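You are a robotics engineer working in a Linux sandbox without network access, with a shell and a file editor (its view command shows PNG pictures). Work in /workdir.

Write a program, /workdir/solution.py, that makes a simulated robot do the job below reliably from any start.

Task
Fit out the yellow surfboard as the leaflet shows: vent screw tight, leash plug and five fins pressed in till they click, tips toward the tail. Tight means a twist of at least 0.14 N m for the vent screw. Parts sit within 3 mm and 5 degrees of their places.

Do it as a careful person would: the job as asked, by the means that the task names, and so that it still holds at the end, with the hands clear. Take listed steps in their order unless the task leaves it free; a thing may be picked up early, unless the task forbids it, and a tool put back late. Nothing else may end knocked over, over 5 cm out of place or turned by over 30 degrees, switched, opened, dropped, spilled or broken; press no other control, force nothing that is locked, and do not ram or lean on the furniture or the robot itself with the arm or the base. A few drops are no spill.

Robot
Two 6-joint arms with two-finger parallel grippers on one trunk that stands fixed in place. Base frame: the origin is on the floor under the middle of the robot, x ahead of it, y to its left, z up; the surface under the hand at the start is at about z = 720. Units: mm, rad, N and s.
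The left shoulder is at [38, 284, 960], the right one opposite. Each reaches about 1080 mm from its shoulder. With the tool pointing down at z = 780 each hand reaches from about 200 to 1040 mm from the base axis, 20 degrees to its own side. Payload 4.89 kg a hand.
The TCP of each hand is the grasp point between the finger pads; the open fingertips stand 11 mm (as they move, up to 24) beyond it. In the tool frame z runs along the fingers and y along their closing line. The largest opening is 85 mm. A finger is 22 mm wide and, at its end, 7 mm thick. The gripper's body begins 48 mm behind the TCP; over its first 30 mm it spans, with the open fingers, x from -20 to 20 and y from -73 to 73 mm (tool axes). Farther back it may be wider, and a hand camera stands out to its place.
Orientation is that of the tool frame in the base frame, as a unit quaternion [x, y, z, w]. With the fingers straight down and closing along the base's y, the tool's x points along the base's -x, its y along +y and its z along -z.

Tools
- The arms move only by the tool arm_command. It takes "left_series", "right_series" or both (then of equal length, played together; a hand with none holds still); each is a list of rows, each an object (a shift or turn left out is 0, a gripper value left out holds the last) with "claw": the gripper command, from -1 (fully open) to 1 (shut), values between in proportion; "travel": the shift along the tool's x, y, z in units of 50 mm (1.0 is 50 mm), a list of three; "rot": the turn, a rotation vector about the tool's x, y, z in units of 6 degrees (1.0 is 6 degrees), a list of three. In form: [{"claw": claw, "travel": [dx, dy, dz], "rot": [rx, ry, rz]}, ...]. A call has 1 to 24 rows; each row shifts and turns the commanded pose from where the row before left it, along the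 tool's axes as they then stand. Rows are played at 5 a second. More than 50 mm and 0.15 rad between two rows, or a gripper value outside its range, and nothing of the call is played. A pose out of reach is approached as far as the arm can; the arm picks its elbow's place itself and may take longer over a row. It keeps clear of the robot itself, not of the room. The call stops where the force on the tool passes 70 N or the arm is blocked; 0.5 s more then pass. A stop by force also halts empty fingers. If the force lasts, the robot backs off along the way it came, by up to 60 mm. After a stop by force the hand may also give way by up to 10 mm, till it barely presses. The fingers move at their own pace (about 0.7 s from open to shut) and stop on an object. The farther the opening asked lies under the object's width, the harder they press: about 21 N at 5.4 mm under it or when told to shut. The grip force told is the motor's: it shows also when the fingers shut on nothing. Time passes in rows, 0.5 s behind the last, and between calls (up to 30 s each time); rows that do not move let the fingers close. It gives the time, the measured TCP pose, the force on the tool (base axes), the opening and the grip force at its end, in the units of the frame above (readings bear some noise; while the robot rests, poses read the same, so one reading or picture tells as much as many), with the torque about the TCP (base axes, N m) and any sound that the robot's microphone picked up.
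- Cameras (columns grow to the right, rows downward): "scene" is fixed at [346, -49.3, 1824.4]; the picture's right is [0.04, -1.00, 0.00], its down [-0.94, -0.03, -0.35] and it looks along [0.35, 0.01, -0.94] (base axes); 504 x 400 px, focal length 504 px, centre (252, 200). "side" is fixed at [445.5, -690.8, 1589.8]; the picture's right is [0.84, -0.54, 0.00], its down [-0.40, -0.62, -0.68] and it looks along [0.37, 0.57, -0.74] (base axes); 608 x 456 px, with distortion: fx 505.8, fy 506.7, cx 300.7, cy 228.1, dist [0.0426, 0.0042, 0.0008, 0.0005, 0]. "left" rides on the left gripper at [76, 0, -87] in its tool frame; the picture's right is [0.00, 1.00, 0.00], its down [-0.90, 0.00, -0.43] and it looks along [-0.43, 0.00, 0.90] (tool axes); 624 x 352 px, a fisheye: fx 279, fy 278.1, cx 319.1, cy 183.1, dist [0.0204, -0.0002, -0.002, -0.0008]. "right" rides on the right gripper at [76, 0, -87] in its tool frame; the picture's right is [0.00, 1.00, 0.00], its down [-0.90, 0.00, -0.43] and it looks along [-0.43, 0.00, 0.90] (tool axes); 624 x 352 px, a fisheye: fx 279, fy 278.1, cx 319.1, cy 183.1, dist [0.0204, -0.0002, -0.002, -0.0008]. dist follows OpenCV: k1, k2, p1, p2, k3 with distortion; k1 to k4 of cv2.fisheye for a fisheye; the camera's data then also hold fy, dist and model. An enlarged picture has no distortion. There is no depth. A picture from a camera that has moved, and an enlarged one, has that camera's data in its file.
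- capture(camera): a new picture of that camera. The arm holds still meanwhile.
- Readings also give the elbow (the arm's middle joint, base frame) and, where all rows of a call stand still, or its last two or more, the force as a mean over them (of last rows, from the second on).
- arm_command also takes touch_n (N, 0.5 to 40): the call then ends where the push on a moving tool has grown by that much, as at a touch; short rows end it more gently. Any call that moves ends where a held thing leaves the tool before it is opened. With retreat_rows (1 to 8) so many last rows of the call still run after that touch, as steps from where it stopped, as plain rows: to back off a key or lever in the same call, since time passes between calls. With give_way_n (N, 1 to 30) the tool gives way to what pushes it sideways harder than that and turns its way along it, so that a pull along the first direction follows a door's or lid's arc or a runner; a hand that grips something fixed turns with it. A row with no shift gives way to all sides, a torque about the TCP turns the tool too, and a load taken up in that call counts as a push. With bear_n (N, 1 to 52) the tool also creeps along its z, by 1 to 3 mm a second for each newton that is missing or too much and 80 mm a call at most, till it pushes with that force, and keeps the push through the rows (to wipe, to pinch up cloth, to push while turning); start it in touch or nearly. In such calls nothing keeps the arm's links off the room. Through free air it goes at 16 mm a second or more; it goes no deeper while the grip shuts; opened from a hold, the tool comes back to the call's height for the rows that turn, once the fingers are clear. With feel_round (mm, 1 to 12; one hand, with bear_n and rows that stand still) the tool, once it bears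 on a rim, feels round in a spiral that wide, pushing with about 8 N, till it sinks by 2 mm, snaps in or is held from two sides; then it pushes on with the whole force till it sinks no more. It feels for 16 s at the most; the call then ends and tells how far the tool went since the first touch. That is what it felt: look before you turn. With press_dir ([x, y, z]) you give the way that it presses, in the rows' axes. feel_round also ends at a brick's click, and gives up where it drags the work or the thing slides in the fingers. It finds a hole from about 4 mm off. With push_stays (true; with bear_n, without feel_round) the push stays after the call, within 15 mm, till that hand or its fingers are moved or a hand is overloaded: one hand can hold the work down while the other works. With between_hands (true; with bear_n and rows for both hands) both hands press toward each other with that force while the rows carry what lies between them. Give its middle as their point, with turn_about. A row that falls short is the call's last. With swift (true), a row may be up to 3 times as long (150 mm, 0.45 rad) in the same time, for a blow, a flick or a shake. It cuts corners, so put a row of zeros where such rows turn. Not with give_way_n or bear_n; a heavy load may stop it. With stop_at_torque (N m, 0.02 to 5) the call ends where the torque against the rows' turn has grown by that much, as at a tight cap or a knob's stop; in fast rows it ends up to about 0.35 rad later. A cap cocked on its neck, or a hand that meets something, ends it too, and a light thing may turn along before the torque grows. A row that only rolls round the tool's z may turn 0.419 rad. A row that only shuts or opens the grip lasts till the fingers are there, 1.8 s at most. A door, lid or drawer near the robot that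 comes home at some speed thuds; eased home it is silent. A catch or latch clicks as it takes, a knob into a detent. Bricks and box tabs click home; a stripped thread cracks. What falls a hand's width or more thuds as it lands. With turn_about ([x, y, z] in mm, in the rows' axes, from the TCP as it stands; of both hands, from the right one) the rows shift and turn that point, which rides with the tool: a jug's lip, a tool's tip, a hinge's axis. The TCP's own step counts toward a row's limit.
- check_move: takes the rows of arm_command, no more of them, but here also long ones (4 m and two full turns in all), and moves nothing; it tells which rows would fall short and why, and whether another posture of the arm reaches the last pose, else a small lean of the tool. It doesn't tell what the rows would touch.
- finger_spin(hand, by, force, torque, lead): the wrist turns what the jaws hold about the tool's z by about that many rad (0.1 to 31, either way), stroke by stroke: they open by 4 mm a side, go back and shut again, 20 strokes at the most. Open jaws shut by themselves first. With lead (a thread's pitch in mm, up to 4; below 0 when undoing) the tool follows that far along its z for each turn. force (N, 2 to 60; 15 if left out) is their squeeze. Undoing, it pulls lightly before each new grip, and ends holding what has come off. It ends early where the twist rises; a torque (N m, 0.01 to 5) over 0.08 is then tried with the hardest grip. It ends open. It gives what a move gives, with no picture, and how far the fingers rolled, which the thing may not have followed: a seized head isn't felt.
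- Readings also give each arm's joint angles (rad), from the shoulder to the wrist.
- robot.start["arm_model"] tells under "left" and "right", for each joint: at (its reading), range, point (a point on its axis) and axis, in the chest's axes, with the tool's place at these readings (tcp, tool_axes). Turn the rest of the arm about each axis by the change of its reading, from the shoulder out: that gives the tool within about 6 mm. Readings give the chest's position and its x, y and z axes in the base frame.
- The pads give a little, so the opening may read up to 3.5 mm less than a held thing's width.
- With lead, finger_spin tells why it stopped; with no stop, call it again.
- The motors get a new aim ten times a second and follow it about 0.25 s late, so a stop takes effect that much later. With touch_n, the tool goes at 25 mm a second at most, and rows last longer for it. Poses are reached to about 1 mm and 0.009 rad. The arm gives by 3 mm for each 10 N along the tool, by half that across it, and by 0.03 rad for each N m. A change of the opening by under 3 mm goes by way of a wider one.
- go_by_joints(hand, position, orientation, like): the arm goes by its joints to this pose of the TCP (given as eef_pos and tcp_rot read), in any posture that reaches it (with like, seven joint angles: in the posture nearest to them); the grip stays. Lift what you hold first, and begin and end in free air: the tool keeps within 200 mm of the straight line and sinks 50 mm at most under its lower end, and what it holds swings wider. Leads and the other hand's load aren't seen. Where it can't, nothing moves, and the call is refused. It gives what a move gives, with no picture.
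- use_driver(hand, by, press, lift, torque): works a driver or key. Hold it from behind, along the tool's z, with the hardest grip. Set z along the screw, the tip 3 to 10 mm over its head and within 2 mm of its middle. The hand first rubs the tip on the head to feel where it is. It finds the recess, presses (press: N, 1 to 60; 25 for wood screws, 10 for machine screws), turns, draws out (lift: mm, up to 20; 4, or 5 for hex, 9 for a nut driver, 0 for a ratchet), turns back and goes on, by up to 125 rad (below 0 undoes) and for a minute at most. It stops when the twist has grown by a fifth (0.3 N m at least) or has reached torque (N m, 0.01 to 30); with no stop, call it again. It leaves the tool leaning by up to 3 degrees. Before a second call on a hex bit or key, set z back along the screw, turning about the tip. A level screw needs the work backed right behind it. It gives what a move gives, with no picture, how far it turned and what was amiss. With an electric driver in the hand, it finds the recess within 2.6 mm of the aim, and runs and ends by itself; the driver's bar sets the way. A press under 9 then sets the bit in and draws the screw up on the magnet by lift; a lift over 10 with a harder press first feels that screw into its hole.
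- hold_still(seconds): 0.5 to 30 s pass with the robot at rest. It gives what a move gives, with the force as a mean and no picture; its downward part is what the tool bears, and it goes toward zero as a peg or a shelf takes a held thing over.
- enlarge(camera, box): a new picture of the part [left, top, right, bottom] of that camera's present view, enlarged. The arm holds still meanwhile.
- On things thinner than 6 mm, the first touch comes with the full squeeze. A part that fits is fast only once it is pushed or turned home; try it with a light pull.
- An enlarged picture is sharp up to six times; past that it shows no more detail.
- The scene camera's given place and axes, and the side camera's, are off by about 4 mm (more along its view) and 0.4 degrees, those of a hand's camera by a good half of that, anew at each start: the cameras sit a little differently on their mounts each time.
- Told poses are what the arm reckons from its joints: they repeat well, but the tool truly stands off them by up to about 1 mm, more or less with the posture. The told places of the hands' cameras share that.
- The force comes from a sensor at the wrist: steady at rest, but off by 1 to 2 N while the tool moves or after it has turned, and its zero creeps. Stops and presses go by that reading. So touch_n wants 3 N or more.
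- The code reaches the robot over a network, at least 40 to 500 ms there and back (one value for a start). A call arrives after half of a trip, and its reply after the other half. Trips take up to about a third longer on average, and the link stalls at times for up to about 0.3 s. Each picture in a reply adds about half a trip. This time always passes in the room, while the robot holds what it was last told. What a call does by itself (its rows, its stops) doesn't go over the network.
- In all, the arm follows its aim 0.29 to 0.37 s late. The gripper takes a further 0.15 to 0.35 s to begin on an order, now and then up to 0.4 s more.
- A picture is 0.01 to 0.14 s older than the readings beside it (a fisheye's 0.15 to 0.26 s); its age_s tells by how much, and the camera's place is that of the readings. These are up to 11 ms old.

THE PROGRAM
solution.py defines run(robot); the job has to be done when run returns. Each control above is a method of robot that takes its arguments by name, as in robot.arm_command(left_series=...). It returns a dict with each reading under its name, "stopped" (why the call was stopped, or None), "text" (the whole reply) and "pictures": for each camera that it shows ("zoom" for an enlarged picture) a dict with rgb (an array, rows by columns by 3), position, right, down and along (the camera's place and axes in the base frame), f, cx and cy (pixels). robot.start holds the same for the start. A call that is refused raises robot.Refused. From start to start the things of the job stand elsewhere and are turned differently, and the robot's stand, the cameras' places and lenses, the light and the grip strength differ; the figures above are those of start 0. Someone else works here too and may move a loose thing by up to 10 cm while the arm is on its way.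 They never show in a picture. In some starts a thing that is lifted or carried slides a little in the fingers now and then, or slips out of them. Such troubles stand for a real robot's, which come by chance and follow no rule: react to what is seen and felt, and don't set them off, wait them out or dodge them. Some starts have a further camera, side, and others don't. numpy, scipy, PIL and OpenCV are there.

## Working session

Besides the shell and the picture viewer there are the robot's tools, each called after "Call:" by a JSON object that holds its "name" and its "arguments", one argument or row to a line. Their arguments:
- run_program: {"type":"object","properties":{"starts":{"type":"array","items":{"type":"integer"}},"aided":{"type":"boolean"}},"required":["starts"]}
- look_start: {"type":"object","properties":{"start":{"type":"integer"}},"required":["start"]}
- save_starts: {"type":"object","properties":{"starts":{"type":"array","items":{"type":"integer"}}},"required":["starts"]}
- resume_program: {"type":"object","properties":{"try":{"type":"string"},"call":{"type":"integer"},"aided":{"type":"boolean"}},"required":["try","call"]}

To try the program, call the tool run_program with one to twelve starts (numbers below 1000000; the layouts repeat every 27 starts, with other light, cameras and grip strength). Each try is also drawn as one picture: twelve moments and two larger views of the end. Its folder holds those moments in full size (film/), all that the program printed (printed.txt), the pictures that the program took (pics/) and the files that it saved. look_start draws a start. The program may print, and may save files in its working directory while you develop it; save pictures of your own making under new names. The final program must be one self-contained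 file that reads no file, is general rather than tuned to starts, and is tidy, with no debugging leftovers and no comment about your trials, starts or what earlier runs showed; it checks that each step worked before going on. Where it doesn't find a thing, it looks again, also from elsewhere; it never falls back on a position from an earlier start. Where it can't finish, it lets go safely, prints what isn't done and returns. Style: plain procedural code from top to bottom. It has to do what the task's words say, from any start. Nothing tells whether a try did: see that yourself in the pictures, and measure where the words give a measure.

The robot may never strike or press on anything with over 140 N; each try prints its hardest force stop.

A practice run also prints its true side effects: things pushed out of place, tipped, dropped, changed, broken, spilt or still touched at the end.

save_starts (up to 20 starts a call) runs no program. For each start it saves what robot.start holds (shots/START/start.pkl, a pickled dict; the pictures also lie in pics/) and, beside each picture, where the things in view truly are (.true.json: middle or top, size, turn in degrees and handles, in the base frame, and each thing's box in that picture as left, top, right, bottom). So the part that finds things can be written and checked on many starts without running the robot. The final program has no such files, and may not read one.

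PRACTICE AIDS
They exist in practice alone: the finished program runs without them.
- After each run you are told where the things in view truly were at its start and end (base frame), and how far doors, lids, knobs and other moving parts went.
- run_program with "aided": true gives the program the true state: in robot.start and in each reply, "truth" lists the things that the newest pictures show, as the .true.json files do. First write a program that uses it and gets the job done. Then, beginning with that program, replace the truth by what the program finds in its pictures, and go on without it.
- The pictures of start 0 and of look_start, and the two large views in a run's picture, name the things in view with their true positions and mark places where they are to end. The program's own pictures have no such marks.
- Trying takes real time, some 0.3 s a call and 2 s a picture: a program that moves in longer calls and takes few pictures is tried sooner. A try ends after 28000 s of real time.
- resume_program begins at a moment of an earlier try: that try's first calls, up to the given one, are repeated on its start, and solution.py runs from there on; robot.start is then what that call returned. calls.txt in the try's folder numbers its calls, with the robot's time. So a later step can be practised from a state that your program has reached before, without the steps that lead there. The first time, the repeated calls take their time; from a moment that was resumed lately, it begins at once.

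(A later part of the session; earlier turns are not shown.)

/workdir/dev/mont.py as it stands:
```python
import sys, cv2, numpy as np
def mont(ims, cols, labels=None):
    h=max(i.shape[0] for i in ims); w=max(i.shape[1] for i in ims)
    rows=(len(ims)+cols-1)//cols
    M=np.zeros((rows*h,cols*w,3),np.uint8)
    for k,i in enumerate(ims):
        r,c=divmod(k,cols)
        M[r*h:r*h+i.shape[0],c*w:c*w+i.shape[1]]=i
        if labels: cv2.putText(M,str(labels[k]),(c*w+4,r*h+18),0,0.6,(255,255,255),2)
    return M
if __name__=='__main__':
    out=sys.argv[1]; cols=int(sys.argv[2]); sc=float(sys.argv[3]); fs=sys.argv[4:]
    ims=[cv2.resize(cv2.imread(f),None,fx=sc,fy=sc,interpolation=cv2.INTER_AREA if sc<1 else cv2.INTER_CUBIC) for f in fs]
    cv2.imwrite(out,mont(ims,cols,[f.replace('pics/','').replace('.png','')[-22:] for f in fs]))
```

```bash
cd /workdir && cat dev/p5_find.py dev/p6_locate.py
```

```text
# ---------------------------------------------------------------- finding the board, the holder and the leaflet

GRAIN = 5.0
PLAN = np.stack(np.meshgrid(np.arange(420, 1220, GRAIN), np.arange(-560, 640, GRAIN), [0.0]), -1)[:, :, 0]
LOOKOUTS = [("right", 640, -220), ("left", 640, 180), ("right", 800, -200), ("left", 800, 120), ("right", 700, 0)]


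def overviews(robot):
    """Pictures of the whole table, from one place after another."""
    for hand in HANDS:
        park(robot, hand)
    for camera in world["lens"]:
        if camera not in HANDS:
            yield capture(robot, camera)
    for hand, x, y in LOOKOUTS:
        park(robot, OTHER[hand])
        travel(robot, hand, pointing_down([x, y, 1060], 180) @ turn(Y, -20), 85)
        yield capture(robot, hand)


def from_above(view, kind, z):
    """A plan of where this colour shows, if all of it lay at height z."""
    pixels = project(view, PLAN + z * Z)
    return sample(evidence(view, kind), pixels) * in_picture(view, pixels)


def stencil(outlines, degrees, rim):
    """A filter that gives 1 where the turned outlines are filled and a rim round them is empty."""
    half = int((max(np.linalg.norm(corners, axis=1).max() for corners in outlines) + 1.5 * rim) / GRAIN)
    inside = np.zeros((2 * half + 1, 2 * half + 1), np.uint8)
    for corners in outlines:
        cv2.fillConvexPoly(inside, np.int32((apply(turn(Z, degrees), corners)[:, :2] / GRAIN + half) * 8), 1, shift=3)
    around = cv2.dilate(inside, np.ones((3, 3), np.uint8), iterations=int(rim / GRAIN)) - inside
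    return np.float32(inside / inside.sum() - around / around.sum())


def best_match(layers, z, needed):
    """The pose at which the layers (plan, outlines, rim, weight) match best, if they match well enough."""
    def score_at(degrees):
        scores = sum(weight * cv2.filter2D(plan, -1, stencil(outlines, degrees, rim), borderType=cv2.BORDER_CONSTANT)
                     for plan, outlines, rim, weight in layers) / sum(layer[3] for layer in layers)
        return scores.max(), degrees, np.unravel_index(scores.argmax(), scores.shape)

    rough = max(score_at(degrees) for degrees in range(-180, 180, 6))[1]
    score, degrees, cell = max(score_at(degrees) for degrees in range(rough - 4, rough + 5))
    return shifted(turn(Z, degrees), PLAN[cell] + z * Z) if score > needed else None


def find_board(view):
    """The board, by the pattern of its dark sockets."""
    return best_match([(-from_above(view, "board", DECK_Z), FLANGES, 10, 1)], DECK_Z, 0.35)


def slot_in_holder(index):
    return make_pose([HOLDER_SLOT_X, HOLDER_SLOTS[index][1], 0])


def find_holder(view):
    """The holder, by its wood and the row of coloured fins that are still in it."""
    wood, layers = from_above(view, "holder", HOLDER_TOP), []
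    for kind, (tab, height) in FINS.items():
        outlines = [apply(slot_in_holder(part["slot"]), plate(0.8 * tab, 16, 0))
                    for part in world["parts"] if part["kind"] == kind and part["slot"] is not None]
        if outlines:
            layers.append((from_above(view, kind, HOLDER_TOP + 0.3 * height), outlines, 60, 1))
            wood = np.maximum(wood, from_above(view, kind, HOLDER_TOP))
    return best_match(layers + [(wood, [plate(*HOLDER_SIZE, 0)], 15, 3)], HOLDER_TOP, 0.45)


def find_leaflet(view):
    """The leaflet, by the pale rim of its sheet."""
    def rim(out):
        ups, acrosses = np.linspace(20, 277, 7), np.linspace(-190, 190, 11)
        return np.vstack([sheet([-out], acrosses), sheet(ups, [-210 - out, 210 + out]), sheet([297 + out], acrosses[::2])])

    places = PLAN[::2, 80::2].reshape(-1, 1, 3) + TABLE_Z * Z
    pale, best = cv2.GaussianBlur(evidence(view, "pale"), (0, 0), 1.5), (0.3, None)
    for degrees in range(-39, 40, 3):
        inner, outer = (project(view, places + apply(turn(Z, degrees), rim(out))) for out in (-9, 10))
        steps = np.clip(sample(pale, inner) - sample(pale, outer), -1, 1) * in_picture(view, inner) * in_picture(view, outer)
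        scores = steps.mean(1)
        if scores.max() > best[0]:
            best = scores.max(), shifted(turn(Z, degrees), places[scores.argmax(), 0])
    return best[1]


def set_holder(pose):
    world["holder"] = pose
    for part in world["parts"]:
        if part["slot"] is not None:
            part.update(pose=pose @ slot_in_holder(part["slot"]), sure=False)


def survey(robot):
    """Finds the large things, looking from more places until all are found."""
    for view in overviews(robot):
        for name, find in (("board", find_board), ("holder", find_holder), ("leaflet", find_leaflet)):
            if world[name] is None:
                world[name] = find(view)
        if all(world[name] is not None for name in ("board", "holder", "leaflet")):
            break
    if world["board"] is None or world["holder"] is None:
        raise Trouble("the board or the fin holder is nowhere to be seen")
    set_holder(world["holder"])


# ---------------------------------------------------------------- calibrating the cameras on the board

def fit_board(views, board, mount, mount_freedom, board_freedom, reach):
    """Fits the board's pose and the offset of the camera that took the views to the rims of the sockets."""
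    def state(step):
        offset = mount + (step * scale)[:6]
        return [dict(view, pose=nudged(view["told"], offset)) for view in views], nudged(board, (step * scale)[6:]), offset

    def errors(step):
        moved, pose, _ = state(step)
        return np.concatenate([misfit(view, pose, match) for view, match in zip(moved, matches)])

    scale = np.concatenate([mount_freedom, board_freedom]) * np.tile(np.repeat([1, np.pi / 180], 3), 2)
    step = np.zeros(12)
    for reach_now in np.geomspace(reach, 1.0, 5):
        moved, pose, _ = state(step)
        matches = [match_edges(view, pose, reach_now) for view in moved]
        step = robust_steps(errors, step, max(0.3, reach_now / 3))
    moved, pose, offset = state(step)
    return pose, offset, support(moved, pose)


def calibrate(robot, hand):
    """Looks at the sockets from four sides, to learn how the hand's camera sits and where this arm finds the board."""
    target = apply(world["board"], [-130 if hand == "left" else -80, 0, 0])
    inward = unit((arm_base(hand) - target) * [1, 1, 0])
    home = np.degrees(np.arctan2(inward[1], inward[0]))
    views = []
    for azimuth, elevation in ((-70, 65), (0, 88), (0, 45), (70, 65)):
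        toward = bearing(home + azimuth, elevation)
        poses = [looking(target + 240 * toward + nearer * inward, target, heading(home + azimuth)) for nearer in range(0, 250, 30)]
        poses = [pose for pose in poses if room(hand, pose, 85, things()) > 35]
        if poses:
            travel(robot, hand, poses[0], 85)
            views.append(aimed(capture(robot, hand), "socket", FLANGES))
    for reach in (14, 25):
        board, mount, share = fit_board(views, world["board"], np.zeros(6), [3, 3, 3, 0.4, 0.4, 0.4], [10, 10, 1, 0.02, 0.02, 2], reach)
        if len(views) >= 3 and share > 0.6:
            world["board"], world["board_by"][hand], world["mount"][hand] = board, board, mount
            return
    raise Trouble(f"the {hand} camera cannot make out the sockets")


# ---------------------------------------------------------------- finding and measuring the parts

LEANING = {"vent screw": 48, "leash plug": 60}  # tilt at which a round part rests on its head's rim and its shank


def middle(kind):
    return np.array([0, 0, 0.3 * FINS[kind][1] if kind in FINS else 3])


def extent(kind):
    return 0.62 * FINS[kind][1] + 17 if kind in FINS else 21


def surface_under(point):
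    probe = np.array([[point[0], point[1], TABLE_Z + 15, 0]])
    for name, height in (("board", DECK_Z), ("holder", HOLDER_TOP)):
        if clearance(probe, [(name, world[name])]) < 0:
            return height
    return TABLE_Z


def resting(kind, attitude, place):
    """The part in this attitude, with its middle over the place and its lowest corner on it."""
    shift = place - apply(attitude, middle(kind))
    shift[2] = place[2] - apply(attitude, np.vstack(SHAPES[kind]))[:, 2].min()
    return shifted(attitude, shift)


def in_sight(eye, point, among, robot_balls):
    along = np.arange(6, np.linalg.norm(eye - point) - 30, 4)[:, None]
    ray = np.hstack([point + along * unit(eye - point), 0 * along])
    return clearance(ray, among, 1.0) > 0 and between(ray, robot_balls) > 0


def covered(view, part, centre):
    """A mask of what the hands and the other parts hide of this part, or of what could be taken for it."""
    mask, eye = blank(view), view["pose"][:3, 3]
    for hand in HANDS:
        draw_balls(view, hand_now(hand), mask)
    for other in world["parts"]:
        if other is not part and other["pose"] is not None:
            toward = apply(other["pose"], middle(other["kind"])) - eye
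            nearer = np.linalg.norm(toward) < np.linalg.norm(centre - eye)
            if unit(toward) @ view["pose"][:3, 2] > 0.7 and (nearer or other["kind"] == part["kind"]):
                mask |= cv2.dilate(draw_pieces(view, SHAPES[other["kind"]], other["pose"], blank(view)), np.ones((7, 7)))
    return mask


def look_at(robot, camera, part, centre, radius):
    view = close_up(robot, camera, centre, radius)
    return aimed(view, part["kind"], hidden=covered(view, part, centre))


def viewpoint(hand, points, part, distances, elevations, dislike):
    """The handiest pose from which the hand's camera has a free view of the points, or None."""
    target, now, options = points.mean(0), arm_joints(hand), []
    for distance, elevation, azimuth, side in product(distances, elevations, range(0, 360, 20), (0, 60, -60, 180)):
        toward = bearing(azimuth, elevation)
        pose = looking(target + distance * toward, target, apply(turn(toward, side), heading(azimuth)))
        joints = joints_for(hand, pose)
        if joints is not None and dislike(toward) < np.inf:
            options.append((0.5 * np.abs(joints - now).max() + dislike(toward) + distance / 400, len(options), pose))
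    other, among = body_now(OTHER[hand]), things(but=part)
    for _, _, pose in sorted(options):
        eye = apply(pose, CAMERA_IN_TOOL[:3, 3])
        if room(hand, pose, 85, things(), None, other) > 30 and all(in_sight(eye, point, among, other) for point in points):
            return pose
    return None


def two_views(robot, part, centre, radius):
    """Close pictures of a place from two directions, by whichever hand gets there."""
    def dislike(toward):
        angles = [angle_between(toward, view["pose"][:3, 3] - centre) for view in views]
        return np.inf if angles and min(angles) < 35 else sum(abs(angle - 60) / 100 for angle in angles)

    views = []
    for hand in sorted(HANDS, key=lambda hand: np.linalg.norm(centre - arm_base(hand)) - 100 * (hand == "left")):
        if np.linalg.norm(tool_pose(OTHER[hand])[:3, 3] - centre) < 350:
            park(robot, OTHER[hand])
        while len(views) < 2:
            pose = viewpoint(hand, centre[None], part, (170 + radius, 250 + radius), (45, 60, 75), dislike)
            if pose is None:
                break
            travel(robot, hand, pose, 85)
            views.append(look_at(robot, hand, part, centre, radius))
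        if len(views) == 2:
            return views
    raise Trouble(f"no clear view of the {part['kind']}")


def candidates(view, part):
    """Places on the table, the holder or the deck where a view shows something like this part, the likeliest first."""
    kind, found = part["kind"], []
    eye, among = view["pose"][:3, 3], things(but=part)
    robot_balls = np.vstack([body_now(hand) for hand in HANDS])
    image = cv2.GaussianBlur(evidence(view, "pale" if kind == "leash plug" else kind), (0, 0),
                             2.5 / pixel_size(view, world["board"][:3, 3]))
    for surface in (TABLE_Z, HOLDER_TOP, DECK_Z):
        pixels = project(view, PLAN + (surface + 12) * Z)
        plan = cv2.GaussianBlur(sample(image, pixels), (0, 0), 0.3 * extent(kind) / GRAIN)
        around = np.sort([ndimage.shift(plan, way[:2] / GRAIN, order=0, mode="nearest") for way in ring(1.4 * extent(kind), 0, 12)], axis=0)
        blobs = (plan - around[-2]) * in_picture(view, pixels, 8)
        for cell in np.argwhere((blobs == ndimage.maximum_filter(blobs, 7)) & (blobs > 0.1)):
            place = PLAN[tuple(cell)] + (surface + 12) * Z
            if (surface_under(place) == surface and clearance(np.append(place, 0)[None], among) > 2
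                    and in_sight(eye, place, among, robot_balls)):
                found.append((blobs[tuple(cell)] / (1 + np.sum((place - world["holder"][:3, 3]) ** 2) / 500 ** 2), place))
    return [place for _, place in sorted(found, key=lambda candidate: -candidate[0])]


def round_guesses(views, kind, place):
    """Likely poses of a round part near a place: upright, upside down, leaning or lying."""
    ground = np.append(place[:2], surface_under(place))
    attitudes = [turn(Y, 0), turn(Y, 180)] + [turn(Z, azimuth) @ turn(Y, tilt)
                                              for tilt in (25, LEANING[kind], 90, 135) for azimuth in range(0, 360, 24)]
    shifts = np.stack(np.meshgrid(np.arange(-21, 22, 1.5), np.arange(-21, 22, 1.5), [0]), -1).reshape(-1, 3)
    return scan(views, [resting(kind, attitude, ground) for attitude in attitudes], shifts, 1.0)[:6]


def fin_guesses(views, kind, place):
    """Likely poses of a fin in any attitude near a place, by how its patch of colour is filled."""
    patches = []
    for view in views:
        count, labels, stats, centres = cv2.connectedComponentsWithStats(np.uint8(evidence(view, kind) > 0.4) & 1 - view["hidden"])
        if count < 2:
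            return []
        off = np.linalg.norm(centres[1:] - project(view, place), axis=1) * pixel_size(view, place)
        best = 1 + np.argmax(stats[1:, 4] / (30 + off) ** 2)
        patches.append((cv2.GaussianBlur(np.float32(labels == best), (0, 0), 2 / pixel_size(view, place)), centres[best], stats[best, 4]))
    places = place + np.stack(np.meshgrid(*[np.arange(-60, 61, 3.0)] * 3), -1).reshape(-1, 3)
    centre = places[np.argmin(sum(((project(view, places) - patch[1]) ** 2).sum(1) for view, patch in zip(views, patches)))]
    points, area = fin_area(kind, 0.1 * FINS[kind][1])
    turns = Rotation.random(12000, random_state=1).as_matrix()
    scores = np.zeros(len(turns))
    for view, (patch, _, pixels) in zip(views, patches):
        filled = sample(patch, project(view, centre + (points - points.mean(0)) @ turns.transpose(0, 2, 1))).mean(1)
        shown = area * (np.abs(turns[:, :, 1] @ unit(centre - view["pose"][:3, 3])) + 0.08)
        scores += filled * shown / ((1 - filled) * shown + pixels * pixel_size(view, centre) ** 2)
    guesses = []
    for index in np.argsort(-scores)[:200]:
        pose = make_pose(centre, turns[index]) @ make_pose(-points.mean(0))
        if all(apart(pose, guess)[1] > 20 for guess in guesses):
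            guesses.append(pose)
    return guesses[:8]


def examine(robot, part, place):
    """Looks closely at a place. If the part is there, notes its pose and gives True."""
    kind = part["kind"]
    views = two_views(robot, part, place, extent(kind) + 25)
    if kind in FINS:
        share, pose = best_fit(views, fin_guesses(views, kind, place), [15] * 6, 10)
    else:
        share, pose = best_fit(views, round_guesses(views, kind, place), [4, 4, 4, 12, 12, 0.01], 3)
    if share > 0.55:
        part.update(pose=pose if kind in FINS else levelled(pose), sure=True)
    return share > 0.55


def levelled(pose):
    """A round part's pose, turned about its axis so that its y axis lies level."""
    return frame(pose[:3, 3], pose[:3, 2], np.cross(Z, pose[:3, 2]) + 1e-3 * Y)


def examine_holder(robot):
    """Measures the holder by the fins that stand in it. Gives whether they are there."""
    fins = [part for part in world["parts"] if part["slot"] is not None]
    centre = np.mean([apply(part["pose"], middle(part["kind"])) for part in fins], axis=0)
    views = []
    for view in two_views(robot, fins[len(fins) // 2], centre + 25 * Z, 70 + 15 * len(fins)):
        for kind in {part["kind"] for part in fins}:
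            blades = [apply(slot_in_holder(part["slot"]), piece) for part in fins if part["kind"] == kind
                      for piece in SHAPES[kind][1:]]
            views.append(aimed(view, kind, blades))
    guesses = [shifted(world["holder"], way) for way in (0 * X, 14 * X, -14 * X, 14 * Y, -14 * Y)]
    share, pose = best_fit(views, guesses, [15, 15, 1, 0.05, 0.05, 4], 14, enough=0.6)
    if share > 0.4:
        set_holder(pose)
        for part in fins:
            part["sure"] = True
    return share > 0.4


def locate_in_holder(robot, part):
    """Makes sure of a fin's place in the holder, which may have been moved."""
    if part["sure"] or examine_holder(robot):
        return
    for view in overviews(robot):
        holder = find_holder(view)
        if holder is not None:
            set_holder(holder)
            if examine_holder(robot):
                return
    part.update(slot=None, pose=None)
    raise Trouble(f"the {part['kind']} is not in the holder")


def locate(robot, part):
    """Finds a loose part: where it was last, or else on pictures from more and more places."""
    tried = []
    if part["pose"] is not None:
        if part["sure"] or examine(robot, part, apply(part["pose"], middle(part["kind"]))):
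            return
        part["pose"] = None
    for view in overviews(robot):
        for place in candidates(view, part)[:2]:
            if all(np.linalg.norm(place - old) > 20 for old in tried):
                tried.append(place)
                if examine(robot, part, place):
                    return
    raise Trouble(f"the {part['kind']} is nowhere to be seen")
```

```bash
cd /workdir && cat dev/p7_plan.py dev/t10.py dev/dbg.py dev/lib.py dev/tr.py
```

```text
# ---------------------------------------------------------------- choosing grips
# A grip is the tool's pose in the part's frame, with the part's width there and the opening to come in with.

MID_AIR = make_pose([0, 0, 2000])
HOVER = 20.0
STAGING = [(-45, -55), (-165, -40), (-45, 55)]


def make_grip(style, point, approach, closing, depth, width, spare, cost):
    """The fingertips go by depth beyond the point."""
    pose = frame(point, approach, closing) @ make_pose([0, 0, depth - fingertip(width)])
    return {"style": style, "pose": pose, "width": width, "open": min(width + 2 * spare, 85), "cost": cost}


def round_grips(kind):
    radius, height, _, length = ROUNDS[kind]
    for spin in range(0, 360, 15):
        across = heading(spin + 90)
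        for spare in (8, 4):
            yield make_grip("axial", Z * height / 2, -Z, across, height / 2 - 3.2, 2 * radius, spare, 0.6 - spare / 15)
        for lean, side, depth in product((15, 30, 45, 60, 75, 90, 120, 135, 150, 180), (1, -1), (7, 4)):
            cost = 1.5 - depth / 14 + abs(np.sin(np.radians(lean))) / 2
            yield make_grip(f"lean {lean} {side} {depth}", Z * height / 2, -bearing(spin, 90 - lean), side * across, depth,
                            2 * radius, 6, cost)
        for side in (1, -1):
            yield make_grip(f"ends {side}", Z * (height - length) / 2, heading(spin), side * Z, 7, height + length, 6, 3)


def fin_grips(kind):
    tab, height = FINS[kind]
    cells, area = fin_area(kind, 2.5)
    thickest = np.abs(cells[:, 0] - np.dot([0.65, 0.35], blade_edges(kind, cells[:, 2]))) < 2
    for point, lean, side in product(fin_area(kind, 0.13 * height)[0], range(-180, 180, 15), (1, -1)):
        grip = make_grip("faces", point, -bearing(0, 90 + lean), side * Y, 12, 6, 7, 0)
        x, _, z = apply(inverse(grip["pose"]), cells).T
        pad = (np.abs(x) < 11) & (z < 24) & (z > -12)
        if pad.mean() * area > 380:
            centre = cells[pad].mean(0)
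            grip["cost"] = (0.05 * abs(centre[0]) + centre[2] / height + 0.01 * abs(lean) + 1.2 - pad.mean() * area / 700
                            + 0.4 * (not thickest[pad].any()))
            yield grip
    front, rear = np.array([blade_edges(kind, 0.45 * height)[0], 0, 0.45 * height]), np.array([0.345 * (tab + 11), 0, 0.33 * height])
    spans = [(-X * tab / 2 - 13 * Z, X * tab / 2 - 13 * Z, 2)] * (tab < 75) + [(front, rear, 3)]
    for (start, end, cost), face, side, lean in product(spans, (1, -1), (1, -1), (0, 20, -20)):
        closing = unit(end - start)
        yield make_grip("edges", (start + end) / 2, apply(turn(closing, lean), face * Y), side * closing,
                        2 - abs(lean) / 6, np.linalg.norm(end - start), 9, cost + abs(lean) / 20)


@lru_cache(maxsize=None)
def grips(kind):
    """All grips that leave the part itself room between the open fingers, the best first."""
    made = round_grips(kind) if kind in ROUNDS else fin_grips(kind)
    fitting = [grip for grip in made if grip["style"] == "edges"
               or clearance(placed(MID_AIR @ grip["pose"], hand_balls(round(grip["open"]))), [(kind, MID_AIR)]) > 3]
    return sorted(fitting, key=lambda grip: grip["cost"])


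def backed(pose, by):
    return shifted(pose, -by * pose[:3, 2])


def strain(hand, checks, other=None):
    """What speaks against these (pose, opening, things): little room, or joints near their ends. Infinite if ruled out."""
    cost = 0.0
    for pose, width, among in checks:
        space = room(hand, pose, width, among, None, other)
        if space < 1:
            return np.inf
        joints = joints_for(hand, pose)
        slack = np.minimum(joints - JOINT_LOW, JOINT_HIGH - joints).min()
        cost = max(cost, 0.2 * max(0, 6 - space) + 3 * max(0, 0.3 - slack))
    return cost


def pick_strain(hand, part, grip):
    tool, others = part["pose"] @ grip["pose"], things(but=part)
    if tool[2, 2] > -0.3:
        return np.inf
    among = others if grip["style"] == "edges" else things()
    return strain(hand, [(tool, grip["width"], others)] + [(backed(tool, by), grip["open"], among) for by in (0, 50, 17, 34)]
                  + [(shifted(tool, by * Z), grip["width"], others) for by in (25, 60)])


def place_strain(hand, part, grip, pose, lift):
    """The strain of setting the part down in this pose, coming from so far above, and of letting go."""
    tool, others = pose @ grip["pose"], things(but=part)
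    if tool[2, 2] > -0.3:
        return np.inf
    return strain(hand, [(backed(tool, by), grip["open"], others) for by in (0, 50)]
                  + [(shifted(tool, by * Z), grip["width"], others) for by in (0, lift)])


def socket_for(hand, part, grip, step, spins=None):
    """The strain of fitting the part with this grip, and the seat as it suits the hand best."""
    kind = part["kind"]
    if grip["style"] not in ("faces", "axial"):
        return np.inf, None
    options = []
    for spin in spins or ((0,) if kind in FINS else range(0, 360, 30)):
        pose = seat(step, hand) @ turn(Z, spin)
        joints = joints_for(hand, pose @ grip["pose"])
        if joints is not None:
            cost = place_strain(hand, part, grip, shifted(pose, 3 * Z * (kind in ROUNDS)), depth_of(kind) + HOVER)
            options.append((cost + 0.1 * abs(joints[5]) * (kind in ROUNDS), pose))
    return min(options, key=lambda option: option[0], default=(np.inf, None))


def stage_for(hand, part, grip):
    """The strain and the pose for setting a round part down on the deck: upright if possible, else on its side."""
    board = world["board_by"].get(hand, world["board"])
    lying = [turn(Z, azimuth) @ turn(Y, 90) @ turn(Z, spin) for azimuth in range(0, 360, 30) for spin in range(0, 360, 15)]
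    for extra, attitudes in ((0, [turn(Z, azimuth) for azimuth in range(0, 360, 20)]), (3, lying)):
        downs = np.array([(attitude @ grip["pose"])[2, 2] for attitude in attitudes])
        options = []
        for index, (x, y) in product(np.flatnonzero(downs < downs.min() + 0.005), STAGING):
            pose = resting(part["kind"], attitudes[index], apply(board, [x, y, 0]))
            tool = pose @ grip["pose"]
            cost = place_strain(hand, part, grip, pose, HOVER)
            if cost < np.inf:
                options.append((extra + cost + 1 + tool[2, 2] + 0.1 * abs(joints_for(hand, tool)[5]), pose))
        if options:
            return min(options, key=lambda option: option[0])
    return np.inf, None


def meeting(giver, part, grip, taken):
    """The part's pose in the air at which one hand can pass it to the other with these grips, or None."""
    taker, kind = OTHER[giver], part["kind"]
    giving = np.vstack([placed(backed(grip["pose"], by), hand_balls(round(width)))
                        for by, width in ((0, grip["width"]), (0, grip["open"]), (25, grip["open"]))])
    if any(between(giving, placed(backed(taken["pose"], by), hand_balls(round(taken["open"])))) < 6 for by in (0, 25)):
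        return None
    approaches = grip["pose"][:3, 2], taken["pose"][:3, 2]
    pair = frame(np.zeros(3), approaches[0] - approaches[1], approaches[0] + approaches[1] + 0.01 * grip["pose"][:3, 1])
    others = things(but=part)
    ways = sorted(product((0, 25, -25, 50, -50), (0, 30, -30, 60, -60), (0, 25, -25), (0, 90), (0, -120, 100), (900, 970)),
                  key=lambda way: sum(map(abs, way[:5])) + way[5])
    for azimuth, roll, pitch, nearer, aside, height in ways:
        place = world["board"][:3, 3] * [1, 1, 0] + [-30 - nearer, 50 + aside, height]
        pose = frame(place, bearing(azimuth - 90 * SIDE[giver], pitch), -Z) @ turn(Z, roll) @ inverse(pair) @ make_pose(-middle(kind))
        tools = [(giver, pose @ grip["pose"]), (taker, pose @ taken["pose"])]
        if all(joints_for(hand, backed(tool, by)) is not None for hand, tool in tools for by in (0, 60)):
            bodies = [body(hand, tool, 30) for hand, tool in tools]
            if (all(balls is not None for balls in bodies) and clearance(np.vstack(bodies + [placed(pose, FILLINGS[kind])]), others) > 22
                    and between(*(balls[balls[:, 3] > 30] for balls in bodies)) > 40
                    and all(strain(hand, [(backed(tool, by), 30, others) for by in (0, 60)]) < 0.4 for hand, tool in tools)):
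                return pose
    return None


def pass_for(giver, part, grip, step, last):
    """The grip with which the other hand is to take a fin, and where; if last, one with which it can fit the fin."""
    taker = OTHER[giver]
    faces = [taken for taken in grips(part["kind"]) if taken["style"] == "faces"]
    if last:
        faces = (taken for taken in faces if socket_for(taker, part, taken, step)[0] < 1)
    else:
        faces = sorted(faces, key=lambda taken: apply(taken["pose"], 12 * Z)[2] + 5 * taken["cost"])
    for taken in faces:
        pose = meeting(giver, part, grip, taken)
        if pose is not None:
            return taken, pose
    return None


def cheapest(part, outlook):
    """The hand and grip for which the grip, the picking and what has to follow cost least, or None."""
    best, known = (np.inf, None), {}
    for grip in grips(part["kind"]):
        for hand in HANDS:
            cost = grip["cost"] + part.get("failures", {}).get((hand, grip["style"]), 0)
            key = hand, id(grip) if part["kind"] in FINS else grip["style"]
            if cost + known.get(key, 0) < best[0]:
                cost += pick_strain(hand, part, grip)
                if cost < best[0]:
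                    known[key] = known[key] if key in known else outlook(hand, grip)
                    best = min(best, (cost + known[key], (hand, grip)), key=lambda option: option[0])
    return best[1]


def choose_grip(part, step):
    """A hand and grip that can fit the part directly, or else by way of the deck or of the other hand."""
    def passing(last):
        return lambda hand, grip: 0 if pass_for(hand, part, grip, step, last) else np.inf

    detours = [passing(True), passing(False)] if part["kind"] in FINS else [lambda hand, grip: stage_for(hand, part, grip)[0]]
    for outlook in [lambda hand, grip: socket_for(hand, part, grip, step)[0]] + detours:
        choice = cheapest(part, outlook)
        if choice:
            return choice
    part["sure"] = False
    raise Trouble(f"no hand can get at the {part['kind']}")
exec(open('/workdir/dev/lib.py').read())
from tr import truth
os.chdir('/workdir')
BIG=pickle.load(open('dev/big.pkl','rb'))
def setup(s):
    begin(Fake(s)); world.update(BIG[s]); T={t['name']:t for t in truth(s)}
    b=world['board'][:3,3]; 
    for k in (s+27,):
        if k<40: b=(b+BIG[k]['board'][:3,3])/2
    world['board']=shifted(turn(Z,-90),[round((b[0]-30)/50)*50+30,round((b[1]+18)/50)*50-18,782])
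    if 'fin holder' in T: world['holder']=shifted(turn(Z,T['fin holder']['yaw']),[*T['fin holder']['centre'][:2],742])
    set_holder(world['holder'])
    for q in world['parts'][:2]:
        t=T[q['kind']]; az={20:76,25:100}.get(s,0)
        q['pose']=resting(q['kind'],turn(Z,az)@turn(Y,t['tilt']),np.array([*t['centre'][:2],720.]))
def desc(part,grip):
    T=part['pose']@grip['pose']; return f"{grip['style'][:9]} c{grip['cost']:.1f} t{angle_between(T[:3,2],-Z):.0f}"
if __name__=='__main__':
  t=time.time(); print([len(grips(k)) for k in SHAPES],time.time()-t)
  for s in map(int,sys.argv[1:] or range(27)):
    setup(s); out=[]; t=time.time()
    for step,part in enumerate(world['parts']):
        log=''
        for cyc in range(5):
            try: h,g=choose_grip(part,step)
            except Trouble as e: log+=' FAIL'; break
            log+=f" {h[0].upper()}:{desc(part,g)}+{pick_strain(h,part,g):.1f}"
            c,S=socket_for(h,part,g,step)
            if c<np.inf: log+=f"+{c:.1f}"; break
            if part['kind'] in ROUNDS: part['pose']=levelled(stage_for(h,part,g)[1]); log+=' >'
            else:
                r=pass_for(h,part,g,step,True); log+=' PASS '+(desc(part,r[0]) if r else 'twice'); break
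        part.update(pose=seat(step),slot=None,fitted=True); out.append(log.replace('faces ',''))
    print(s,'|'.join(out),f'{time.time()-t:.0f}s',flush=True)

import pickle, time
def show(tag,h):
    r=reading
    print(tag,r['time'],r[h+'_eef_pos'],'F',r[h+'_contact_force'],'T',r[h+'_ft_torque'],'gap',r[h+'_finger_gap'],r[h+'_grasp_force'],[l[:200] for l in r['text'].split('\n') if not l.startswith(('left_','right_','chest','time','left joints','right joints'))])
def jgo(robot,goals,widths=None,step=45):
    paths={}
    for h,g in goals.items():
        q=joints_for(h,g); assert q is not None,(h,g)
        paths[h]=joint_line(h,arm_joints(h),q,step-3)+[g]
    return follow(robot,paths,widths)
def lgo(robot,h,g,step=30,width=None,**kw):
    return follow(robot,{h:line(commanded[h],g,step)},None if width is None else {h:width},**kw)
def down(p,cam_az,tilt=0):
    "tool down, camera toward azimuth cam_az; tilt>0 leans the wrist to the camera's side"
    return frame(np.array(p,float),-Z,np.cross(-Z,heading(cam_az)))@turn(Y,-tilt)
def keep(name,v,**extra):
    pickle.dump(dict(view=v,reading={k:x for k,x in reading.items() if k!='text'},**extra),open(name+'.pkl','wb'))
def true(name): return [t for t in reading.get('truth',[]) if t['name']==name]

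def timed(robot):
    import types
    T={}
    class P: pass
    p=P(); p.start=robot.start; p.Refused=robot.Refused; p.T=T
    def wrap(n):
        def f(**k):
            t=time.time(); r=getattr(robot,n)(**k); e=T.setdefault(n,[0,0.]); e[0]+=1; e[1]+=time.time()-t; return r
        return f
    for n in 'arm_command capture enlarge check_move finger_spin hold_still go_by_joints'.split(): setattr(p,n,wrap(n))
    return p
def checkpoint(name):
    pickle.dump(dict(world={k:v for k,v in world.items()},commanded=dict(commanded)),open(name+'.ck','wb'))
    print('CHECKPOINT',name,reading['time'])
def restore(robot,run,name):
    import glob
    d=pickle.load(open(glob.glob(f'/workdir/runs/{run:03d}_*/{name}.ck')[0],'rb'))
    world.update(d['world']); commanded.update(d['commanded']); note(robot.start)
import os,sys,glob,pickle
D='/workdir/dev/'
sys.path.insert(0,D)
for _f in sorted(glob.glob(D+'p[0-9]_*.py'))+[D+'dbg.py']:
    exec(compile(open(_f).read(),_f,'exec'))
from mont import mont
np.set_printoptions(suppress=True,precision=2,linewidth=200)
def ld(run,n): return pickle.load(open(glob.glob(f'/workdir/runs/{run:03d}_*/{n}.pkl')[0],'rb'))
def tp(d,h): return make_pose(d['reading'][h+'_eef_pos'],Rotation.from_quat(d['reading'][h+'_tcp_rot']).as_matrix())
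def save(ims,cols,labels=None,name='m1',scale=1):
    M=mont([np.ascontiguousarray(i[...,::-1]) for i in ims],cols,labels)
    if scale!=1: M=cv2.resize(M,None,fx=scale,fy=scale,interpolation=cv2.INTER_AREA)
    cv2.imwrite(D+name+'.png',M)
def bright(I,g=.6): return (255*(I/255.)**g).astype(np.uint8)
def rect(view,T,xs,ys):
    A,B=np.meshgrid(xs,ys); u=project(view,apply(T,np.stack([A,B,0*A],-1))).astype(np.float32)
    return cv2.remap(view['rgb'],u[...,0],u[...,1],cv2.INTER_LINEAR)
def grid(I,xs,ys,step=10):
    I=I.copy(); O=I.copy()
    for v in range(int(np.ceil(xs.min()/step))*step,int(xs.max())+1,step):
        i=int(np.argmin(abs(xs-v))); O[:,i]=(0,255,255) if v%(5*step) else (255,0,255)
    for v in range(int(np.ceil(ys.min()/step))*step,int(ys.max())+1,step):
        i=int(np.argmin(abs(ys-v))); O[i]=(0,255,255) if v%(5*step) else (255,0,255)
    return (I*.6+O*.4).astype(np.uint8)
def overlay(view,kind,pose,pieces=None,g=.7,I=None,col=(0,255,255)):
    I=bright(view['rgb'],g).copy() if I is None else I
    p,n=edges_of(view,kind,pose,pieces)
    for u in project(view,apply(pose,p)): cv2.circle(I,(int(u[0]*8),int(u[1]*8)),10,col,-1,cv2.LINE_AA,3)
    return I
def pic(run,name,cam='x'):
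    import vis
    world.setdefault('mount',{}); return as_view(vis.load(glob.glob(f'/workdir/runs/{run:03d}_*/pics/{name}.png')[0]),cam)
def pr(T): return f"{T[:3,3].round(1)} x{T[:3,0].round(2)} z{T[:3,2].round(3)}"
class Fake:
    def __init__(s,n): s.start=pickle.load(open(f'/workdir/shots/{n}/start.pkl','rb'))
yaw=lambda T:round(np.degrees(np.arctan2(T[1,0],T[0,0])))
import json,glob,pickle
def truth(s):
    T={}
    for f in sorted(glob.glob(f'shots/{s}/pics/*.true.json')):
        for t in json.load(open(f))['things']:
            T[(t['name'],tuple(t['centre']))]=t
    return list(T.values())
if __name__=='__main__':
    for s in range(40):
        d=pickle.load(open(f'shots/{s}/start.pkl','rb'))
        print(s,'L',d['left_eef_pos'],'R',d['right_eef_pos'],list(d['pictures']),d['chest position'], d['pictures']['scene']['position'],d['pictures']['scene']['f'],d['pictures']['scene']['rgb'].shape,d['pictures']['right']['rgb'].shape,d['pictures']['right']['f'])
        for t in truth(s):
            if 'large' in t['name'] or 'medium' in t['name']: continue
            print('    ',{k:v for k,v in t.items() if k!='box'})
```

```bash
cd /workdir && cat dev/x6.py; echo ------; cat dev/e7.py; ls runs; ls runs/018*
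```

```text
PARK={h:down([480,560*SIDE[h],1050],180) for h in HANDS}
def rest(robot,h): follow(robot,{h:[commanded[h]]})
def calib(robot):
    jgo(robot,PARK); v=capture(robot,'scene'); keep('scene',v)
    world['board']=find_board([v]); world['board_by']={}
    for h in HANDS:
        c=world['board'][:3,3]+([-40,127,118] if h=='left' else [-60,47,128])
        if h=='right': c[:2]=(660,min(c[1],30))
        V=[]
        for k,(a,tl) in enumerate(((100,0),(180,-25),(180,20),(260,0))):
            jgo(robot,{h:down(c+[tl,0,0],a,tl)}); rest(robot,h); V.append(capture(robot,h))
        b,m,q=fit_board(V,world['board'],np.zeros(6),[3,3,3,.4,.4,.4],[10,10,1,.02,.02,2],12)
        print(h,b[:3,3].round(1),b[:3,0].round(3),(m*[1,1,1,100,100,100]).round(2),q)
        world['board']=world['board_by'][h]=b; world['mount'][h]=m
        jgo(robot,{h:PARK[h]})
def settle(robot,h,goal,tol=.3):
    for _ in range(4):
        s,t=difference(tool_pose(h),goal)
        if np.linalg.norm(s)<tol and np.linalg.norm(t)<.005: break
        c=commanded[h]
        follow(robot,{h:[make_pose(c[:3,3]+s,Rotation.from_rotvec(t).as_matrix()@c[:3,:3])]*2})
    print('   settled',np.round(difference(tool_pose(h),goal)[0],2))
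def sight(robot,h,step,guess,tag,radius=30):
    kind=STEPS[step][0]; S=seat(step,h); V=[]
    for cam in (h,OTHER[h]):
        c=(S[:3,3]+guess[:3,3])/2+[0,0,4 if kind in ROUNDS else 15]
        v=close_up(robot,cam,c,radius)
        hands=draw_balls(v,hand_now(h),blank(v))
        v['hidden']=cv2.dilate(draw_pieces(v,SHAPES[kind],guess,hands.copy()),np.ones((9,9),np.uint8))
        B=world['board_by'][h]
        _,m,q=fit_board([v],B,world['mount'][cam],[1e-3,1e-3,1e-3,.4,.4,1e-3],[1e-3]*6,3)
        v['pose']=nudged(v['told'],m); print('   reg',cam,((m-world['mount'][cam])[3:5]*np.linalg.norm(c-v['pose'][:3,3])).round(2),round(q,2))
        v['hidden']=hands; V.append(v)
    P=refine(V,kind,guess,[3,2,3,2,5,2 if kind in FINS else 20],4)
    for v in V: keep(tag+v['camera'],dict(v,evidence={}),P=P,guess=guess,S=S,kind=kind)
    s,t=difference(S,P); print('   sight',tag,'off seat',s.round(2),np.degrees(t).round(1),'vs guess',difference(guess,P)[0].round(2),support(V,kind,P))
    return P
def pick(robot,h,G,w):
    jgo(robot,{h:shifted(G,[0,0,130])},{h:w}); lgo(robot,h,G,20); set_fingers(robot,h,0); show('grip',h)
    T=tool_pose(h); lgo(robot,h,shifted(G,[0,0,130]),15); show('lifted',h); return T
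def tr(kind): print('   truth',[(t['centre'],t['yaw'],t.get('tilt')) for t in true(kind)])
def hover(robot,h,step,inhand,tag,high=25,radius=30):
    S=seat(step,h); kind=STEPS[step][0]
    G=shifted(S,[0,0,high])@inverse(inhand)
    jgo(robot,{h:shifted(G,[0,0,90])},step=30); lgo(robot,h,G,20)
    jgo(robot,{OTHER[h]:looking(S[:3,3]+unit([-.5,-.75,.42])*300,S[:3,3],-Z)}); rest(robot,OTHER[h])
    P=sight(robot,h,step,tool_pose(h)@inhand,tag,radius); tr(kind)
    if kind in ROUNDS: P=frame(P[:3,3],P[:3,2],S[:3,1])
    return inverse(tool_pose(h))@P
def resync(robot,run,name):
    restore(robot,run,name); commanded.update({h:tool_pose(h) for h in HANDS})
def brief(tag,h,inhand,S):
    r=reading; print(tag,((tool_pose(h)@inhand)[:3,3]-S[:3,3]).round(1),'F',r.get(h+'_mean force'),r[h+'_contact_force'],'T',r[h+'_ft_torque'],'gap',r[h+'_finger_gap'],[l[:90] for l in r['text'].split('\n') if not l.startswith(('left_','right_','chest','time','left joints','right joints'))])
def fin_test(robot,h,step,mid,yaw,tipz,az_flip=0,tilt=0,dx=0):
    kind=STEPS[step][0]; S=seat(step,h); tab,height=FINS[kind]
    part=shifted(turn(Z,yaw),[mid[0],mid[1],742])@make_pose([-0.054*(tab+11),0,0])
    grip=make_pose([dx,0,tipz+10])@turn(Y,tilt)@turn(Z,az_flip)@turn(X,180)@make_pose([0,0,-14])
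    G=part@grip
    jgo(robot,{OTHER[h]:PARK[OTHER[h]]})
    jgo(robot,{h:shifted(G,[0,0,130])},{h:20}); lgo(robot,h,G,20); set_fingers(robot,h,0); show('grip',h)
    inhand=inverse(tool_pose(h))@part
    lgo(robot,h,shifted(G,[0,0,25]),8); show('out',h); lgo(robot,h,shifted(G,[0,0,110]),20); show('lifted',h)
    G=shifted(S,[0,0,22])@inverse(inhand); lgo(robot,h,shifted(G,[0,0,50]),25);  lgo(robot,h,G,20); show('carried',h)
    jgo(robot,{OTHER[h]:looking(S[:3,3]+unit([-.8,-.5,.42])*330,S[:3,3],-Z)}); rest(robot,OTHER[h])
    P=sight(robot,h,step,tool_pose(h)@inhand,f'fin{step}',60); tr(kind)
    inhand=inverse(tool_pose(h))@P; world['inhand']=inhand
    G=shifted(S,[0,0,17])@inverse(inhand); lgo(robot,h,G,10); checkpoint(f'fin{step}_hover')
    lgo(robot,h,shifted(commanded[h],[0,0,-17]),1.5,touch_n=5); brief('touch',h,inhand,S)
    for k in range(14):
        follow(robot,{h:[shifted(commanded[h],[0,0,-2])]*3}); brief('push',h,inhand,S)
        if force(h)[2]>30: break
    sight(robot,h,step,tool_pose(h)@inhand,f'fin{step}b',60); tr(kind)
    pull(robot,h,inhand,S)
def pull(robot,h,inhand,S):
    G=tool_pose(h); lgo(robot,h,G,5); brief('relax',h,inhand,S)
    for k in range(3):
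        follow(robot,{h:[shifted(commanded[h],[0,0,2])]*3}); brief('pull',h,inhand,S)
    lgo(robot,h,G,5); set_fingers(robot,h,gap(h)+16); brief('open',h,inhand,S); lgo(robot,h,shifted(G,[0,0,100]),20)
------
def run(robot):
    t0=time.time(); robot=timed(robot); restore(robot,17,'fin2_hover')
    h='left'; S=seat(2,h); inhand=world['inhand']
    print('bias',difference(commanded[h],tool_pose(h)))
    lgo(robot,h,shifted(commanded[h],[0.7,1.5,0]),1.5)
    lgo(robot,h,shifted(commanded[h],[0,0,-17]),1.5,touch_n=4); brief('touch',h,inhand,S)
    follow(robot,{h:[commanded[h]]*10},bear_n=22,feel_round=4); brief('feel',h,inhand,S); print([l for l in reading['text'].split('\n') if not l.startswith(('left_','right_','chest'))])
    for k in range(14):
        follow(robot,{h:[shifted(commanded[h],[0,0,-2])]*3}); brief('push',h,inhand,S)
        if force(h)[2]>42: break
    sight(robot,h,2,tool_pose(h)@inhand,f'finb',60); tr('small fin')
    pull(robot,h,inhand,S); tr('small fin')
    jgo(robot,{'right':PARK['right']})
    S=seat(1,h); G=down(S[:3,3]+[0,0,12+24],-90); inhand=inverse(G)@S
    lgo(robot,h,shifted(G,[0,0,100]),width=12); lgo(robot,h,shifted(G,[0,0,6]))
    lgo(robot,h,shifted(commanded[h],[0,0,-7]),1.5,touch_n=4); brief('touch',h,inhand,S)
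    for k in range(14):
        follow(robot,{h:[shifted(commanded[h],[0,0,-3])]*3}); brief('push',h,inhand,S)
        if force(h)[2]>52: break
    lgo(robot,h,shifted(G,[0,0,100])); capture(robot,'scene'); tr('leash plug')
    print(time.time()-t0,robot.T)
003_start20
004_start0
005_start0
006_start0
007_start27
008_start46
009_start46
010_start5
011_start5
012_start5
013_start18
014_start18
015_start18
016_start18
017_start18
018_start18
calls.txt
film
film.png
finbleft.pkl
finbright.pkl
pics
printed.txt
solution.py
```

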